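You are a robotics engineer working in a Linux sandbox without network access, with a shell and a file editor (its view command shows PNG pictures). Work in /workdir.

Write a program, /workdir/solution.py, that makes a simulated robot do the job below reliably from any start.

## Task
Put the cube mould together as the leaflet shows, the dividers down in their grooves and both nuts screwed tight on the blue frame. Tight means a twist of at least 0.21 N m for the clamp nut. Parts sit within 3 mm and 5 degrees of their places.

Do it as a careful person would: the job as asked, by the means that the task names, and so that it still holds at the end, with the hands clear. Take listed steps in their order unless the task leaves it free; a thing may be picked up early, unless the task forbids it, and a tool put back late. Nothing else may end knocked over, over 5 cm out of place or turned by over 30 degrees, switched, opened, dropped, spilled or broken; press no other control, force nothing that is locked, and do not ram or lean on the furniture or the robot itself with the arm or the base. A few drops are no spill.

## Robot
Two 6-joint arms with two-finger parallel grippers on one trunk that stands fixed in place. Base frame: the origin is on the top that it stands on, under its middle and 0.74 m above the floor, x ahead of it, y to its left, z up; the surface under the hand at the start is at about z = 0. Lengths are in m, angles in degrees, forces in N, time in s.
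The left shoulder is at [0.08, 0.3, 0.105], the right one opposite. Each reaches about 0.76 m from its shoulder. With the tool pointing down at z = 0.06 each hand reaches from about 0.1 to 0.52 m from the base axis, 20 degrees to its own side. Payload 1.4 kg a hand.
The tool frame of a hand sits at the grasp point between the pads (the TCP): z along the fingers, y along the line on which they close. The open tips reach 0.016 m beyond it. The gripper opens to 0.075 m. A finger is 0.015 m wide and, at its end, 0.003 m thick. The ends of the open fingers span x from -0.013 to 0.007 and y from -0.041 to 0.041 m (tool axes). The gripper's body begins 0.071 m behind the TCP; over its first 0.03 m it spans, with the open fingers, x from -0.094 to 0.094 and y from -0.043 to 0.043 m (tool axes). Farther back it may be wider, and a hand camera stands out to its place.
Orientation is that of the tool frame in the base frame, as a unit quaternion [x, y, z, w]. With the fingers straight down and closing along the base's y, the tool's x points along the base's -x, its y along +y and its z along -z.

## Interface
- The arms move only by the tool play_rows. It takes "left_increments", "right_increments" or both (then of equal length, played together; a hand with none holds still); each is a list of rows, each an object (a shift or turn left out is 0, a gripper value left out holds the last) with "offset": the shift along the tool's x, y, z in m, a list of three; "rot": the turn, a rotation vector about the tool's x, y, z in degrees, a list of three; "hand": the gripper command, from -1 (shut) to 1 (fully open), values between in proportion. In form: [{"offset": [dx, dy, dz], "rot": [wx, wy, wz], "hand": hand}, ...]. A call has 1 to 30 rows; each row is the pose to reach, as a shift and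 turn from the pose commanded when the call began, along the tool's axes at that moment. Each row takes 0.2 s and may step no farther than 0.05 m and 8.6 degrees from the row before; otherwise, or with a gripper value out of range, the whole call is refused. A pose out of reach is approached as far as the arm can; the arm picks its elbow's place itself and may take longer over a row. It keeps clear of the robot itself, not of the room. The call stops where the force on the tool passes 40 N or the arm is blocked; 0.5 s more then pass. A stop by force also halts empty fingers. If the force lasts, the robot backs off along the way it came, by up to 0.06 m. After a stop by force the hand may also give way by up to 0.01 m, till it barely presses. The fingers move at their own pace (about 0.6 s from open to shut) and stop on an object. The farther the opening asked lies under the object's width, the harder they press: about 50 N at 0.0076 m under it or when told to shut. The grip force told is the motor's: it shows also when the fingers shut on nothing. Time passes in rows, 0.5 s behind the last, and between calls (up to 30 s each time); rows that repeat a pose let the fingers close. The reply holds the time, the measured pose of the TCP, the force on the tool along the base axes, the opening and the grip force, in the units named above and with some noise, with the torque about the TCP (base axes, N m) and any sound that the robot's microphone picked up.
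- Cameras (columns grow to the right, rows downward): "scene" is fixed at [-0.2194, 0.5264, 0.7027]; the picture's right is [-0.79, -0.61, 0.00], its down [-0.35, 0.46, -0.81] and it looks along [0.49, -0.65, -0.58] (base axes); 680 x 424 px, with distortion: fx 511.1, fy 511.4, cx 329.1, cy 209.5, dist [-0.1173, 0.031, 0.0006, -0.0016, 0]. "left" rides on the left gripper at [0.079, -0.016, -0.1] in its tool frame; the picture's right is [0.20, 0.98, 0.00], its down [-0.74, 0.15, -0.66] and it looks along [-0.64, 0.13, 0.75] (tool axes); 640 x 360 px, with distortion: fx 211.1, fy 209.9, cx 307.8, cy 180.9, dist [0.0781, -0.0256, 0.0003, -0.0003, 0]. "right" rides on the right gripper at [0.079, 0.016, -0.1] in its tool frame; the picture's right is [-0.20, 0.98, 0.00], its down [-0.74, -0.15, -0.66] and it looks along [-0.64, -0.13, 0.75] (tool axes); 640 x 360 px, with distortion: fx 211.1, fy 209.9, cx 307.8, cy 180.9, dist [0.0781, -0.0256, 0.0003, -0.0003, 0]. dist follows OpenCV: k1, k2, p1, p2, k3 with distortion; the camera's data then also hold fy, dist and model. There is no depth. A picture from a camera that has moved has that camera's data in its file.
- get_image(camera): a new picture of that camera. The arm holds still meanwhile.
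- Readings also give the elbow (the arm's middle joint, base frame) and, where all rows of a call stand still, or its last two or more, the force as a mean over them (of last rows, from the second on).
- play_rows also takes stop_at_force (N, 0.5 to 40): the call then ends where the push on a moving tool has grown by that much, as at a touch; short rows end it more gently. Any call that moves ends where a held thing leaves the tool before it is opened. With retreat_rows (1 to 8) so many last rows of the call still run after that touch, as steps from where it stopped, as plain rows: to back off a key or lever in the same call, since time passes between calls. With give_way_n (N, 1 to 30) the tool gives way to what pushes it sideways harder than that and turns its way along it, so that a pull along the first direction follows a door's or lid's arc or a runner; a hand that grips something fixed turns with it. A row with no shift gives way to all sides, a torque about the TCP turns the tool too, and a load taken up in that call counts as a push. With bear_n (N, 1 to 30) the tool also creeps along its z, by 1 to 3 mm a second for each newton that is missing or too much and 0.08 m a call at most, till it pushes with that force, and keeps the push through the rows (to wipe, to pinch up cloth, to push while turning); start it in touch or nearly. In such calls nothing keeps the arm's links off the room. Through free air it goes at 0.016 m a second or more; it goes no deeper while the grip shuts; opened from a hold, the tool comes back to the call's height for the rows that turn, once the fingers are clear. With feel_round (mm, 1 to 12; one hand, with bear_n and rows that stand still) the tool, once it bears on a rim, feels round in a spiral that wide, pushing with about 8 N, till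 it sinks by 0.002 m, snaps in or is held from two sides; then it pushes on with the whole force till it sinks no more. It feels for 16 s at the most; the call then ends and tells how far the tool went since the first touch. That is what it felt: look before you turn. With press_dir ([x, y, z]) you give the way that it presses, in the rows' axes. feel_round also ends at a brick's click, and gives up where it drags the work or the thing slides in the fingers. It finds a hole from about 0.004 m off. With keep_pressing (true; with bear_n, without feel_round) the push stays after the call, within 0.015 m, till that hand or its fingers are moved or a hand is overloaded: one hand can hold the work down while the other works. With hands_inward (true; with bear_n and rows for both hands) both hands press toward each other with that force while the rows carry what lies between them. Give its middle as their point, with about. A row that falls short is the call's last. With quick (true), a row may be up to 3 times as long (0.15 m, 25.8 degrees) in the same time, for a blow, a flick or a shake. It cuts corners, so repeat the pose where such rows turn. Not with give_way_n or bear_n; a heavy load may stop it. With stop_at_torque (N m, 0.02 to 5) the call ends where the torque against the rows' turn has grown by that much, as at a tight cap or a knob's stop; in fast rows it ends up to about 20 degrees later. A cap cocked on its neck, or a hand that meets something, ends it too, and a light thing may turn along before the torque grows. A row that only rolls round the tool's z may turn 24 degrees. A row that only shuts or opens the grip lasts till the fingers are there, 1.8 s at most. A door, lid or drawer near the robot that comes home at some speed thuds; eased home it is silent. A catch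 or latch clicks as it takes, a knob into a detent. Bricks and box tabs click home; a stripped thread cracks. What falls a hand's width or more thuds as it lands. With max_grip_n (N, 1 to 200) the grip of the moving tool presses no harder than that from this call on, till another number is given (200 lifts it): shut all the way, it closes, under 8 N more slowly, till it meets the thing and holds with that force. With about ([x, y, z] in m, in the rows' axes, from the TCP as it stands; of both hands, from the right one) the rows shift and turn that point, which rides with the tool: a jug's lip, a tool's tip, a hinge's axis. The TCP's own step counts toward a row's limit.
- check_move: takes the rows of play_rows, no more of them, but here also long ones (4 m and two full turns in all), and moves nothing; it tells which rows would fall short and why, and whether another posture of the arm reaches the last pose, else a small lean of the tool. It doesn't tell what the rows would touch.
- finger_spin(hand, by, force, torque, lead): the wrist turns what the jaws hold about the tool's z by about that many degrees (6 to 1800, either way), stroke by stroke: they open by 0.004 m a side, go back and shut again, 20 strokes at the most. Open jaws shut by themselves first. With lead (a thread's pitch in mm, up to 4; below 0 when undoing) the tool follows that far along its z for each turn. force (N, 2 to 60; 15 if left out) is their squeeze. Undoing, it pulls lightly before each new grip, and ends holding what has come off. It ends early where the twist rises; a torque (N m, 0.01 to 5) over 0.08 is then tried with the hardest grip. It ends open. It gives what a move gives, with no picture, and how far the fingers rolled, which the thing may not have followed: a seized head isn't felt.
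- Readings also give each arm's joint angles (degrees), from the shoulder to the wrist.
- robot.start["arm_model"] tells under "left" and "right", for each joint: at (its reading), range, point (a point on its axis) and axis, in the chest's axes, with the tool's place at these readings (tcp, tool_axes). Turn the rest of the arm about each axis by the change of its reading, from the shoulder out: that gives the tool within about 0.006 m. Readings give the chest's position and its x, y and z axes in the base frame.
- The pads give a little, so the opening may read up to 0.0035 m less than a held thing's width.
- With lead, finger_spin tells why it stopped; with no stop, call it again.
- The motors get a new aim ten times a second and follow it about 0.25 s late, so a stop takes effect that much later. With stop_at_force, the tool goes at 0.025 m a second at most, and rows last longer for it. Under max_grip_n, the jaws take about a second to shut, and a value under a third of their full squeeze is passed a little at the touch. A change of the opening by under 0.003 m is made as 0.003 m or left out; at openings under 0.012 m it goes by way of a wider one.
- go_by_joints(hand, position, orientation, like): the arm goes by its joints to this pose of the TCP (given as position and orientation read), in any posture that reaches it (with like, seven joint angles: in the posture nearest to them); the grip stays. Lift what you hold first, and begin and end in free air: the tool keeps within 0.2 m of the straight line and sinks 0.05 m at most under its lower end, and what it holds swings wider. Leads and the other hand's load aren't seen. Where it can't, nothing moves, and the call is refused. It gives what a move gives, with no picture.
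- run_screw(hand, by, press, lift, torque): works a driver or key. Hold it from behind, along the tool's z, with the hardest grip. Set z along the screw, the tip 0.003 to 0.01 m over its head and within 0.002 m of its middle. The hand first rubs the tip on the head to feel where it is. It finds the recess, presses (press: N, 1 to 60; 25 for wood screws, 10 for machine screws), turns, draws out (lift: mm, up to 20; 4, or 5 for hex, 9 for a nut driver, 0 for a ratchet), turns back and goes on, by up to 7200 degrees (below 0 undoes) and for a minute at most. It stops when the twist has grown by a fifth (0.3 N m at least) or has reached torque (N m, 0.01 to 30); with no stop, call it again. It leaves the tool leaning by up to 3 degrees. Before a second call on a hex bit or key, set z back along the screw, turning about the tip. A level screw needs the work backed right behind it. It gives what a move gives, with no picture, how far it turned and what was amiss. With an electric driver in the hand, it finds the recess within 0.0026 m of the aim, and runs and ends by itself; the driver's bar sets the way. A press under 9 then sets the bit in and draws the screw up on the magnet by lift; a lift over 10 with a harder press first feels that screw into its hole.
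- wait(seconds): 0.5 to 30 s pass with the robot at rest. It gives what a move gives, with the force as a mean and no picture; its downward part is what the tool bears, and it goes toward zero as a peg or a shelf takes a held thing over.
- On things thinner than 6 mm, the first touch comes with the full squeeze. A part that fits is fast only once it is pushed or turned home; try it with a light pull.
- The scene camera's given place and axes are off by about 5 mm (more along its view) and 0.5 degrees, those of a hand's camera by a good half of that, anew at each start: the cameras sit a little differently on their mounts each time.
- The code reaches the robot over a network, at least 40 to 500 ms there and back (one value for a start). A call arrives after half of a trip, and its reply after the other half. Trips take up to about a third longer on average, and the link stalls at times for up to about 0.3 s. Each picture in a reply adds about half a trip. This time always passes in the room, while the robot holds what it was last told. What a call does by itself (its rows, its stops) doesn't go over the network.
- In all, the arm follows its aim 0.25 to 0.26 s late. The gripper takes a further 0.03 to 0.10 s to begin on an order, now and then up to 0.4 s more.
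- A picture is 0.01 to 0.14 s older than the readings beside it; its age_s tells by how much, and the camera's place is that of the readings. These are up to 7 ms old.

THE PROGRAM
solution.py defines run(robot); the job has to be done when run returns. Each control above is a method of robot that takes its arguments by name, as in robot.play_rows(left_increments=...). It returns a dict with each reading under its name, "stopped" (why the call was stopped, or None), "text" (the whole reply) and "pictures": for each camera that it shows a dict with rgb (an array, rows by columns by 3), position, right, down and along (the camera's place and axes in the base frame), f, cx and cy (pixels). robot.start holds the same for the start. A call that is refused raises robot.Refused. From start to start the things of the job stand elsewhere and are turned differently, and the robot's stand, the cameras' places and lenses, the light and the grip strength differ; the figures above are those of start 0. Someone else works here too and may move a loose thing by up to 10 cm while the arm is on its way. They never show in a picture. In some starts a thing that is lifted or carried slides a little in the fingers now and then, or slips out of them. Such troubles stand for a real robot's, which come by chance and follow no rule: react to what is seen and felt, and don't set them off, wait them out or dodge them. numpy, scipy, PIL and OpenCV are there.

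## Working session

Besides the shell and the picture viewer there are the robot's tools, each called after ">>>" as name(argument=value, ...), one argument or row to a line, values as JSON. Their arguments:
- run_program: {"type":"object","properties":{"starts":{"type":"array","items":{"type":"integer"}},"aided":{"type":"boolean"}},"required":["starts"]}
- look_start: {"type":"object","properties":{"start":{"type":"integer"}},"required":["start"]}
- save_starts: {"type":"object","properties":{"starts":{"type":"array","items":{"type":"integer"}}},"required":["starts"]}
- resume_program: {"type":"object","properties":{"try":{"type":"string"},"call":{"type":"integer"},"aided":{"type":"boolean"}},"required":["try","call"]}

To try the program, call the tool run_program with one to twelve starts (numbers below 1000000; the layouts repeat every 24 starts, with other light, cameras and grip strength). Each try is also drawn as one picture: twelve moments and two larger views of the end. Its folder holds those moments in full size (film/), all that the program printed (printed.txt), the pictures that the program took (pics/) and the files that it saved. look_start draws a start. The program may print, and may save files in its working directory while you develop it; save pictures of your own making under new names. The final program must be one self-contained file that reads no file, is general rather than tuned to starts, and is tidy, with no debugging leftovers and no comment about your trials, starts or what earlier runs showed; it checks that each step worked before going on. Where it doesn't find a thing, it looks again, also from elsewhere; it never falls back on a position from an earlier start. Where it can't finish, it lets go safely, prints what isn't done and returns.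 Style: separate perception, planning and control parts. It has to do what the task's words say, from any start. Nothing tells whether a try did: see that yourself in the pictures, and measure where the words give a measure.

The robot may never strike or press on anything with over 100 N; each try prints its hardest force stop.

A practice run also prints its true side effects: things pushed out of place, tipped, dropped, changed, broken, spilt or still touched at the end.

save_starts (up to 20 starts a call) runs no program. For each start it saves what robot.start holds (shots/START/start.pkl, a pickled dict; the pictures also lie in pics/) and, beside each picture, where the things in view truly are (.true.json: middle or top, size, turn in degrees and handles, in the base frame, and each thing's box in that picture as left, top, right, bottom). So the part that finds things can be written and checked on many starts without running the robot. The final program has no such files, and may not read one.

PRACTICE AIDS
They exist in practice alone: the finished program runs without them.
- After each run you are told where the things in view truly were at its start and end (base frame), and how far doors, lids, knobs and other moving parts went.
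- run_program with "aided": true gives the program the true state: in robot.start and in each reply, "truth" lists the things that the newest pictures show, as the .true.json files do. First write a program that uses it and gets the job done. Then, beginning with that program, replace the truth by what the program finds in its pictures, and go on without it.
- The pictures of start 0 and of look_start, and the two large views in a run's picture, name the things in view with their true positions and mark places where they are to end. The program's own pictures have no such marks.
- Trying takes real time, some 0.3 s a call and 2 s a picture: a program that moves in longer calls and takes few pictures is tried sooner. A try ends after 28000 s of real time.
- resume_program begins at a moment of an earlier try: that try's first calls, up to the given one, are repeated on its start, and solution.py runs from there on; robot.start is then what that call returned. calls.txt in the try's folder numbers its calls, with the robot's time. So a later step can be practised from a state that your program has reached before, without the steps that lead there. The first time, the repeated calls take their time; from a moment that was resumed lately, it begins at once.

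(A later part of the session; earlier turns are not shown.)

View /workdir/pics/m.png

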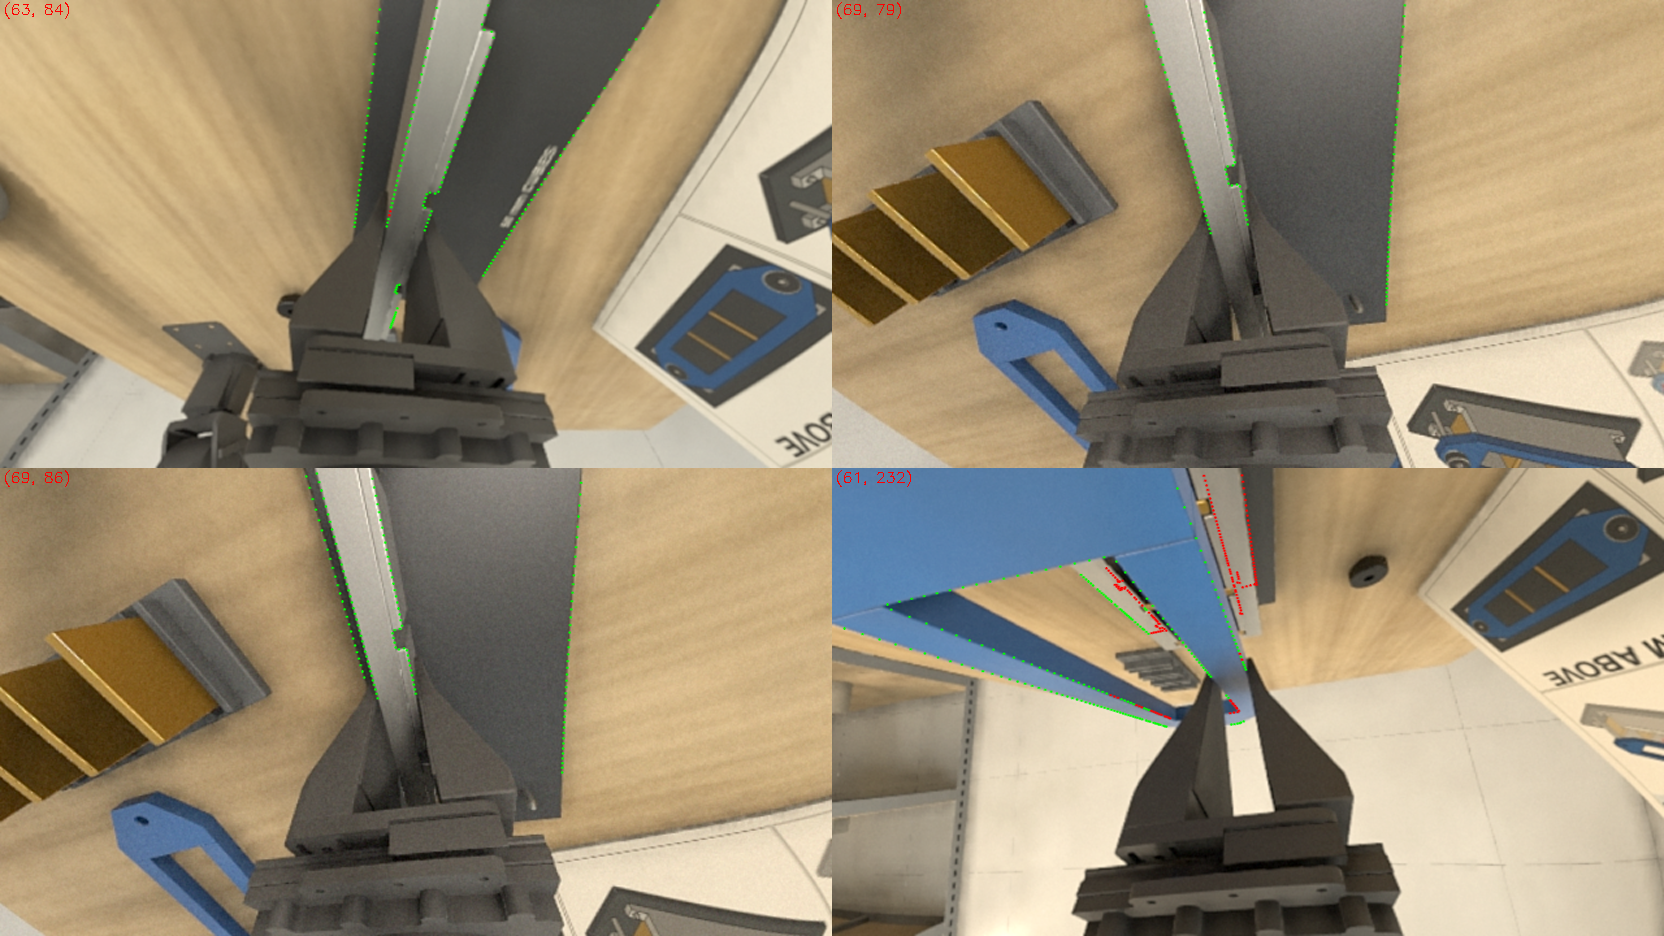

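```bash
cd /workdir && wc -l src/*.py && cat src/a_geometry.py src/b_models.py
```

```text
   202 src/a_geometry.py
   279 src/b_models.py
   354 src/c_perception.py
   194 src/d_search.py
   350 src/e_planning.py
   171 src/f_arm.py
   546 src/g_job.py
  2096 total
"""Assembles the cube mould: two walls, four dividers, the filling frame and two clamp nuts.

The file has five parts: geometry, models (arm and things), perception, planning and control.
All lengths are in metres and all angles in radians. Poses are 4 x 4 matrices.
"""
import contextlib
import functools
import itertools

import cv2
import numpy as np
from scipy.optimize import linear_sum_assignment
from scipy.spatial import ConvexHull
from scipy.spatial.distance import cdist
from scipy.spatial.transform import Rotation

# ======================================================================================
# Geometry
# ======================================================================================

MM = 0.001
DEG = np.pi / 180
X, Y, Z = np.eye(3)
DOWN = np.diag([-1.0, 1.0, -1.0])


def turn(vector):
    """Rotation matrix of a rotation vector."""
    return cv2.Rodrigues(np.asarray(vector, float))[0]


def turn_of(matrix):
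    """Rotation vector of a rotation matrix."""
    return cv2.Rodrigues(np.ascontiguousarray(matrix[:3, :3]))[0].ravel()


def pose(rotation=None, position=(0.0, 0.0, 0.0)):
    result = np.eye(4)
    if rotation is not None:
        result[:3, :3] = rotation
    result[:3, 3] = position
    return result


def flat_pose(x, y, yaw, z=0.0):
    return pose(turn(Z * yaw), (x, y, z))


def inverse(frame):
    return pose(frame[:3, :3].T, -frame[:3, :3].T @ frame[:3, 3])


def apply(frame, points):
    return np.asarray(points) @ frame[:3, :3].T + frame[:3, 3]


def shifted(frame, shift):
    return pose(frame[:3, :3], frame[:3, 3] + shift)


def raised(frame, height):
    return shifted(frame, Z * height)


def spun(frame, angle):
    """The frame turned about the upright through its origin."""
    return pose(turn(Z * angle) @ frame[:3, :3], frame[:3, 3])


def nudge(error, pivot=(0.0, 0.0, 0.0)):
    """The motion that turns by error[3:] about the pivot and shifts by error[:3]."""
    rotation = turn(error[3:6])
    return pose(rotation, error[:3] + pivot - rotation @ pivot)


def blend(start, end, share):
    """The pose that lies the given share of the straight way from start to end."""
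    rotation = turn(share * turn_of(end[:3, :3] @ start[:3, :3].T)) @ start[:3, :3]
    return pose(rotation, start[:3, 3] + share * (end[:3, 3] - start[:3, 3]))


def separation(first, second):
    """Distance and angle between two poses."""
    return (np.linalg.norm(first[:3, 3] - second[:3, 3]),
            np.linalg.norm(turn_of(first[:3, :3].T @ second[:3, :3])))


def offset(frame, reference):
    """Shift and turn (six numbers, base axes) that take the reference to the frame."""
    return np.r_[frame[:3, 3] - reference[:3, 3], turn_of(frame[:3, :3] @ reference[:3, :3].T)]


def displaced(frame, change):
    """The frame moved by such an offset."""
    return pose(turn(change[3:]) @ frame[:3, :3], frame[:3, 3] + change[:3])


def yaw_of(frame):
    return np.arctan2(frame[1, 0], frame[0, 0])


def tilt_of(frame):
    return np.arccos(np.clip(abs(frame[2, 2]), 0, 1))


def wrap(angle, period=2 * np.pi):
    return (angle + period / 2) % period - period / 2


def unit(vectors):
    return vectors / np.maximum(np.linalg.norm(vectors, axis=-1, keepdims=True), 1e-12)


def twists(axes, origin):
    """Twists (6 x 6) of shifts along and turns about three axes through a point."""
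    result = np.zeros((6, 6))
    result[:3, :3] = result[3:, 3:] = axes
    result[:3, 3:] = np.cross(origin, axes.T).T
    return result


def rectangle(length, width, x=0.0, y=0.0):
    return np.array([(-1, -1), (1, -1), (1, 1), (-1, 1)]) * (length / 2, width / 2) + (x, y)


def circle(radius, x=0.0, y=0.0, corners=16):
    angles = np.arange(corners) * 2 * np.pi / corners
    return np.c_[np.cos(angles), np.sin(angles)] * radius * (1 + 3.3 / corners ** 2) + (x, y)


def prism(outline, bottom, top):
    return np.array([(x, y, z) for x, y in outline for z in (bottom, top)])


def balls(points, radius=0.0):
    """Rows of centre and radius."""
    return np.c_[points, np.full(len(points), radius)]


def moved_balls(frame, rows):
    return np.c_[apply(frame, rows[:, :3]), rows[:, 3]]


def ball_gap(first, second):
    return (cdist(first[:, :3], second[:, :3]) - first[:, 3:] - second[:, 3]).min()


def balls_hide(rows, points, eye):
    """Which points the balls hide from the eye."""
    sights, towards = unit(points - eye), rows[:, :3] - eye
    along = sights @ towards.T
    between = (along > 0) & (along < np.linalg.norm(points - eye, axis=1)[:, None])
    return (between & ((towards ** 2).sum(1) - along ** 2 < rows[:, 3] ** 2)).any(1)


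def surface_points(bodies, step):
    """The corners of convex bodies and points about a step apart on their faces."""
    points = []
    for body in bodies:
        for triangle in body[ConvexHull(body).simplices]:
            count = int(2 * np.linalg.norm(np.ptp(triangle, axis=0)) / step) + 1
            first, second = np.triu_indices(count + 1)
            points.append(np.c_[first, second - first, count - second] @ triangle / count)
    points = np.vstack(points)
    outer = np.argsort(-np.linalg.norm(points - points.mean(0), axis=1))
    _, first = np.unique((points[outer] / step).round(), axis=0, return_index=True)
    return np.vstack([*bodies, points[outer[first]]])


class Solids:
    """A set of convex bodies, each kept as its bounding planes."""

    def __init__(self, bodies):
        self.bodies = [np.asarray(body, float) for body in bodies]
        planes = [np.unique(ConvexHull(body).equations.round(7), axis=0) for body in self.bodies]
        most = max(len(faces) for faces in planes)
        self.planes = np.array([np.resize(faces, (most, 4)) for faces in planes])
        self.corners = np.vstack(self.bodies)
        self.low, self.high = self.corners.min(0), self.corners.max(0)
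        self.centre = (self.low + self.high) / 2
        self.radius = np.linalg.norm(self.high - self.centre)

    def distance(self, points):
        """A lower bound of each point's distance from the bodies, negative inside."""
        return (self.planes[..., :3] @ points.T + self.planes[..., 3:]).max(1).min(0)

    def clearance(self, rows, limit):
        """The least distance of some balls from the bodies, if it is under the limit."""
        rows = rows[np.maximum(self.low - rows[:, :3], rows[:, :3] - self.high).max(1) - rows[:, 3] < limit]
        return (self.distance(rows[:, :3]) - rows[:, 3]).min(initial=limit)

    def hide(self, points, eye, margin):
        """Which points the bodies, grown by the margin, hide from the eye."""
        start = self.planes[..., :3] @ points.T + self.planes[..., 3:] - margin
        end = (self.planes[..., :3] @ eye + self.planes[..., 3])[..., None] - margin
        slope = end - start
        crossing = -start / np.where(np.abs(slope) < 1e-12, 1e-12, slope)
        enter = np.where(slope < 0, crossing, 0).max(1).clip(0, None)
        leave = np.where(slope >= 0, crossing, 1).min(1).clip(None, 1)
        return (enter < leave).any(0)


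# ======================================================================================
# Models: the arm
# ======================================================================================

SIDES = ("left", "right")
FOOT = {"left": np.array([0.06, 0.3, 0.0]), "right": np.array([0.06, -0.3, 0.0])}
JOINT_AXES = (Z, Y, Y, Y, X, Z)
JOINT_STEPS = np.array([(0, 0, 0), (0.02, 0, 0.105), (0, 0, 0.264), (0.245, 0, 0.06), (0, 0, -0.074), (0, 0, 0)])
JOINT_LOW = np.array([-148, -88, -66, -178, -88, -118]) * DEG
JOINT_HIGH = np.array([148, 118, 85, -2, 88, 118]) * DEG
WRIST_TO_TOOL = pose(DOWN, (-0.044, 0.0, -0.1663))
FULL_GAP = 0.075
TIP = 0.016


def other_side(side):
    return SIDES[side == "left"]


def camera_mount(sign):
    axes = [[0.2029 * sign, -0.7384, -0.6431], [0.9792, 0.153 * sign, 0.1332 * sign], [0.0, -0.6568, 0.754]]
    return pose(Rotation.from_matrix(axes).as_matrix(), (0.0786, -0.0163 * sign, -0.0996))


MOUNT = {"left": camera_mount(1), "right": camera_mount(-1)}


def arm_frames(side, joints):
    """The frames of the six joints and, last, of the tool."""
    frames = [pose(None, FOOT[side])]
    for axis, step, angle in zip(JOINT_AXES, JOINT_STEPS, joints):
        frames.append(frames[-1] @ pose(turn(axis * angle), step))
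    return frames[1:] + [frames[-1] @ WRIST_TO_TOOL]


def arm_joints(side, tool):
    """The elbow-up joint angles that give this tool pose, or None if it is too far."""
    wrist = tool @ inverse(WRIST_TO_TOOL)
    x, y, z = wrist[:3, 3] - FOOT[side]
    swing = np.arctan2(y, x)
    axes = turn(-Z * swing) @ wrist[:3, :3]
    pitch = np.arctan2(axes[0, 2], axes[2, 2])
    out = np.hypot(x, y) - JOINT_STEPS[1, 0] - JOINT_STEPS[4, 2] * np.sin(pitch)
    up = z - JOINT_STEPS[1, 2] - JOINT_STEPS[4, 2] * np.cos(pitch)
    upper, fore = np.linalg.norm(JOINT_STEPS[2:4], axis=1)
    cosine = (out ** 2 + up ** 2 - upper ** 2 - fore ** 2) / (2 * upper * fore)
    if abs(cosine) > 1:
        return None
    bend = np.arccos(cosine)
    shoulder = np.arctan2(out, up) - np.arctan2(fore * np.sin(bend), upper + fore * cosine)
    elbow = bend - np.arctan2(JOINT_STEPS[3, 0], JOINT_STEPS[3, 2])
    return np.array([swing, shoulder, elbow, pitch - shoulder - elbow,
                     np.arcsin(np.clip(-axes[1, 2], -1, 1)), np.arctan2(axes[1, 0], axes[1, 1])])


def joint_room(joints):
    """How far the joints are from the nearest end of their range."""
    return -np.pi if joints is None else min((joints - JOINT_LOW).min(), (JOINT_HIGH - joints).min())


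def finger_slices(*slices):
    """Corners of a finger from its cross sections: height, rear edge and thickness in mm."""
    return np.array([(x, y, z) for z, rear, thick in slices for x in (rear, 7) for y in (0, thick)]) * MM


FINGER = Solids([finger_slices((16, -6, 2.7), (1, -18.5, 5.5), (-11, -29, 7.7)),
                 finger_slices((-11, -29, 7.7), (-52, -68, 25.5)),
                 finger_slices((-52, -68, 25.5), (-70, -94, 25.5))])
PALM = Solids([prism(rectangle(0.102, 0.096, -0.043), -0.1, -0.064)])


def finger_poses(gap):
    """Where the two fingers are in the tool frame; the second one is a mirror image."""
    return [pose(np.diag([1.0, sign, 1.0]), (0, sign * gap / 2, 0)) for sign in (1, -1)]


def strung(start, end, count, radius):
    return balls(np.linspace(start, end, count), radius)


FINGER_BALLS = balls(surface_points(FINGER.bodies, 7 * MM))
WRIST_BALLS = np.vstack([balls(surface_points(PALM.bodies, 16 * MM), 2 * MM),
                         strung((-0.044, 0, -0.118), (-0.044, 0, -0.166), 3, 0.037),
                         strung((-0.015, 0, -0.125), (0.079, 0, -0.11), 6, 0.016)])
UPPER_ARM_BALLS = 6
LINK_BALLS = {1: strung((0, 0, 0.06), (0, 0, 0.264), UPPER_ARM_BALLS, 0.037),
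              2: np.vstack([strung((0, 0, 0), (0.05, 0, 0.055), 3, 0.052),
                            strung((0.08, 0, 0.06), (0.245, 0, 0.06), 6, 0.043)]),
              3: np.array([(0, 0, -0.035, 0.04), (0.03, 0, -0.07, 0.043), (0.062, 0, -0.07, 0.043)])}


def hand_balls(side, gap):
    """Balls that cover a hand with its camera, in the tool frame."""
    camera = balls([apply(MOUNT[side], (0, 0, -0.008))], 0.02)
    return np.vstack([moved_balls(finger, FINGER_BALLS) for finger in finger_poses(gap)] + [WRIST_BALLS, camera])


def link_balls(frames):
    return np.vstack([moved_balls(frames[joint], rows) for joint, rows in LINK_BALLS.items()])


def arm_balls(frames):
    """Few balls that cover a whole arm with its hand."""
    hand = [(-0.044, 0, -0.14, 0.045), (-0.044, 0, -0.07, 0.072), (-0.01, 0, -0.015, 0.05), (0.06, 0, -0.11, 0.045)]
    return np.vstack([link_balls(frames), moved_balls(frames[-1], np.array(hand))])


def pedestal(side):
    x, y, _ = FOOT[side]
    return [prism(circle(0.046, x + 0.005, y, 8), 0, 0.14), prism(rectangle(0.075, 0.205, x, y), 0, 0.008)]


PEDESTALS = {side: Solids(pedestal(side)) for side in SIDES}
TRUNK = Solids([prism(circle(0.052, corners=12), 0, 0.115),
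                np.vstack([prism(circle(0.028, x, corners=8), z, z + 0.01) for x, z in ((0, 0.1), (-0.165, 0.54))]),
                prism(circle(0.03, -0.16, corners=8), 0.54, 0.64), prism(rectangle(0.085, 0.135, -0.122), 0.62, 0.7)])


# ======================================================================================
# Models: the things
# ======================================================================================

# Mixes of red, green and blue, each counted against the table's wood, in which a thing stands out.
TINTS = {"dark": (-0.75, -0.45, 0.2), "steel": (-0.9, -0.3, 1.2), "blue": (-0.95, -0.1, 0.75),
         "brass": (0.9, 0.5, -1.4), "light": (0.7, 0.5, 0.0), "black": (-0.35, -0.4, -0.3),
         "paper": (-0.7, 0.0, 1.0)}
TINT_NAMES = list(TINTS)
OUTLINE, CREASE, ALWAYS = range(3)


def rim(outline, height, facing, tint, mode=OUTLINE, step=3 * MM):
    """Samples along the rim of a level face that faces up (1) or down (-1).

    A row holds the point, the rim's direction, the normals of the face and of the flank, the tint and
    the mode. An OUTLINE counts only where it borders the background, a CREASE wherever the face shows.
    """
    rows = []
    for start, end in zip(outline, np.roll(outline, -1, axis=0)):
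        along = unit(end - start)
        count = max(1, round(np.linalg.norm(end - start) / step))
        for share in (np.arange(count) + 0.5) / count:
            rows.append([*(start + share * (end - start)), height, *along, 0, 0, 0, facing,
                         along[1], -along[0], 0, TINT_NAMES.index(tint), mode])
    return np.array(rows)


def uprights(outline, bottom, top, tint, step=3 * MM):
    """Samples along the upright edges of a prism, in the form of rim()."""
    along = unit(np.roll(outline, -1, axis=0) - outline)
    normals = np.c_[along[:, 1], -along[:, 0], np.zeros(len(along))]
    return np.array([[*corner, z, *Z, *before, *after, TINT_NAMES.index(tint), OUTLINE]
                     for corner, before, after in zip(outline, np.roll(normals, 1, axis=0), normals)
                     for z in np.arange(bottom + step / 2, top, step)])


def carried(frame, edges):
    """Edge samples moved by a pose."""
    directions = edges[:, 3:12].reshape(-1, 3) @ frame[:3, :3].T
    return np.c_[apply(frame, edges[:, :3]), directions.reshape(-1, 9), edges[:, 12:]]


def silhouette(outline, bottom, top, tint, step=3 * MM):
    return np.vstack([rim(outline, top, 1, tint, step=step), rim(outline, bottom, -1, tint, step=step),
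                      uprights(outline, bottom, top, tint, step)])


class Shape:
    """What is known of a kind of thing: its convex bodies and the edges that show in pictures."""

    def __init__(self, name, bodies, edges):
        self.name = name
        self.solids = Solids(bodies)
        self.edges = np.vstack(edges)

    def balls(self):
        return balls(surface_points(self.solids.bodies, 9 * MM))


PLATE, WALL_HEIGHT, FRAME_HEIGHT, NUT_HEIGHT = 0.012, 0.050, 0.012, 0.016
STUD_X, STUD_TOP, STUD_RADIUS = 0.120, 0.094, 0.004
PIN_X, PIN_Y, PIN_TOP = 0.107, 0.033, 0.028
WALL_WIDTH, WALL_END, LUG_END, LUG_HEIGHT = 0.016, 0.093, 0.115, 0.008
GROOVES, GROOVE_WIDTH, GROOVE_DEPTH = (-0.084, -0.028, 0.028, 0.084), 0.0072, 0.004
DIVIDER_THICK, DIVIDER_WIDTH = 0.006, 0.057
SLOTS, SLOT_FLOOR = (-0.066, -0.022, 0.022, 0.066), 0.010
WINDOW_LENGTH, WINDOW_WIDTH, FRAME_WIDTH = 0.162, 0.050, 0.082
NUT_RADIUS, HUB_RADIUS, HUB_HEIGHT = 0.0143, 0.0075, 0.006
WALL_TOP = PLATE + WALL_HEIGHT
FRAME_TOP = WALL_TOP + FRAME_HEIGHT
THREAD_START, THREAD_PITCH = 0.0815, 0.00125


def base_shape():
    plate = rectangle(0.274, 0.116)
    studs = [prism(circle(STUD_RADIUS, x, corners=8), PLATE, STUD_TOP) for x in (-STUD_X, STUD_X)]
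    pins = [prism(rectangle(0.006, 0.006, x, y), PLATE, PIN_TOP) for x in (-PIN_X, PIN_X) for y in (-PIN_Y, PIN_Y)]
    return Shape("base", [prism(plate, 0, PLATE)] + studs + pins, [silhouette(plate, 0.002, PLATE, "dark", 4 * MM)])


def wall_shape():
    """The grooves are on the wall's -y side."""
    half, floor = WALL_WIDTH / 2, WALL_WIDTH / 2 - GROOVE_DEPTH
    top = [(-WALL_END, -half), (WALL_END, -half), (WALL_END, half)]
    for x in GROOVES[::-1]:
        right, left = x + GROOVE_WIDTH / 2, x - GROOVE_WIDTH / 2
        top += [(right, half), (right, floor), (left, floor), (left, half)]
    top = -np.array(top + [(-WALL_END, half)])
    lugs = rectangle(2 * LUG_END, WALL_WIDTH)
    lug_rim = rim(lugs, LUG_HEIGHT, 1, "steel", CREASE)
    holes = [rim(circle(0.0036, x, corners=8)[::-1], LUG_HEIGHT, 1, "steel", CREASE) for x in (-PIN_X, PIN_X)]
    return Shape("wall", [prism(rectangle(2 * WALL_END, WALL_WIDTH), 0, WALL_HEIGHT), prism(lugs, 0, LUG_HEIGHT)],
                 [rim(top, WALL_HEIGHT, 1, "steel", CREASE, 2 * MM), lug_rim[np.abs(lug_rim[:, 0]) > WALL_END]] + holes)


def divider_shape():
    """The broad faces mirror their surroundings, so only the rims of the narrow faces count."""
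    outline = rectangle(DIVIDER_THICK, DIVIDER_WIDTH)
    edges = [rim(outline, WALL_HEIGHT, 1, "brass", CREASE, 2 * MM), rim(outline, 0, -1, "brass", CREASE, 2 * MM)]
    end = rim(rectangle(DIVIDER_THICK, WALL_HEIGHT), DIVIDER_WIDTH / 2, 1, "brass", CREASE, 2 * MM)
    edges += [carried(pose(turn(X * sign * 90 * DEG), Z * WALL_HEIGHT / 2), end) for sign in (1, -1)]
    edges = np.vstack(edges)
    return Shape("divider", [prism(outline, 0, WALL_HEIGHT)], edges[edges[:, 11] < 0.5])


def frame_shape(tip_width=0.032, shoulder=0.100):
    end = np.array([(shoulder, -FRAME_WIDTH / 2), (0.136, -tip_width / 2), (0.136, tip_width / 2),
                    (shoulder, FRAME_WIDTH / 2)])
    end_body = np.vstack([end, [(WINDOW_LENGTH / 2, y) for y in (FRAME_WIDTH / 2, -FRAME_WIDTH / 2)]])
    rails = [rectangle(WINDOW_LENGTH + 0.002, (FRAME_WIDTH - WINDOW_WIDTH) / 2, 0, sign * (FRAME_WIDTH + WINDOW_WIDTH) / 4)
             for sign in (1, -1)]
    window = rectangle(WINDOW_LENGTH, WINDOW_WIDTH)[::-1]
    return Shape("frame", [prism(outline, 0, FRAME_HEIGHT) for outline in rails + [end_body, -end_body]],
                 [rim(outline, FRAME_HEIGHT, 1, "blue", CREASE) for outline in (np.vstack([end, -end]), window)])


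def nut_shape():
    """A knurled disc that stands on a narrow hub."""
    return Shape("nut", [prism(circle(NUT_RADIUS, corners=12), HUB_HEIGHT, NUT_HEIGHT),
                         prism(circle(HUB_RADIUS, corners=8), 0, HUB_HEIGHT)],
                 [silhouette(circle(NUT_RADIUS, corners=36), HUB_HEIGHT, NUT_HEIGHT, "black"),
                  silhouette(circle(HUB_RADIUS, corners=18), 0, HUB_HEIGHT, "black")])


def holder_shape():
    plate = rectangle(0.180, 0.076)
    ribs = [prism(rectangle(0.018, 0.066, x), SLOT_FLOOR, 0.022) for x in SLOTS]
    return Shape("holder", [prism(plate, 0, SLOT_FLOOR)] + ribs, [silhouette(plate, 0, SLOT_FLOOR, "dark", 4 * MM)])


BOARD = pose(turn(X * 59.7 * DEG), (0.0, -0.0965, 0.008))
BOARD_WIDTH, BOARD_HEIGHT = 0.42, 0.297
TOP_VIEW = (0.137, 0.057, 0.126, 0.061)


def leaflet_shape():
    """A board that leans back over its foot and faces -y, with a dark picture of the mould from above."""
    profile = [(-0.0965, 0.0), (-0.0965, 0.008), (0.054, 0.265), (0.06, 0.262), (0.0965, 0.0)]
    border = rim(rectangle(BOARD_WIDTH, BOARD_HEIGHT, 0, BOARD_HEIGHT / 2 - 0.003), 0, 1, "paper", CREASE, 10 * MM)
    edges = np.vstack([border[border[:, 1] < 0.1], rim(rectangle(*TOP_VIEW), 0, 1, "black", CREASE, 6 * MM)])
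    body = [(x, y, z) for x in (-BOARD_WIDTH / 2, BOARD_WIDTH / 2) for y, z in profile]
    return Shape("leaflet", [body], carried(BOARD, edges))


def fingers_shape(gap):
    """Both fingers in the tool frame, with their outer front edges and inner rear edges."""
    lines = [(Y, [(6.45, 3.4, 12), (6.4, 5.45, 1), (6.4, 7.45, -10.5), (6.4, 14.7, -28), (6.3, 22.3, -46)]),
             (-Y, [(-5.85, 0.1, 15), (-9.25, 0.05, 11), (-18.4, 0.15, 1), (-33.9, 1.25, -16), (-51.2, 2.45, -35)])]
    edges = [[*apply(finger, start + share * (end - start)), *finger[:3, :3] @ unit(end - start), 0, 0, 0,
              *finger[:3, :3] @ outward, TINT_NAMES.index("black"), ALWAYS]
             for finger in finger_poses(gap) for outward, line in lines
             for start, end in itertools.pairwise(np.array(line) * MM) for share in np.arange(0.1, 1, 0.2)]
    return Shape("fingers", [apply(finger, body) for finger in finger_poses(gap) for body in FINGER.bodies], edges)


BASE, WALL, DIVIDER = base_shape(), wall_shape(), divider_shape()
FRAME, NUT, HOLDER, LEAFLET = frame_shape(), nut_shape(), holder_shape(), leaflet_shape()
```

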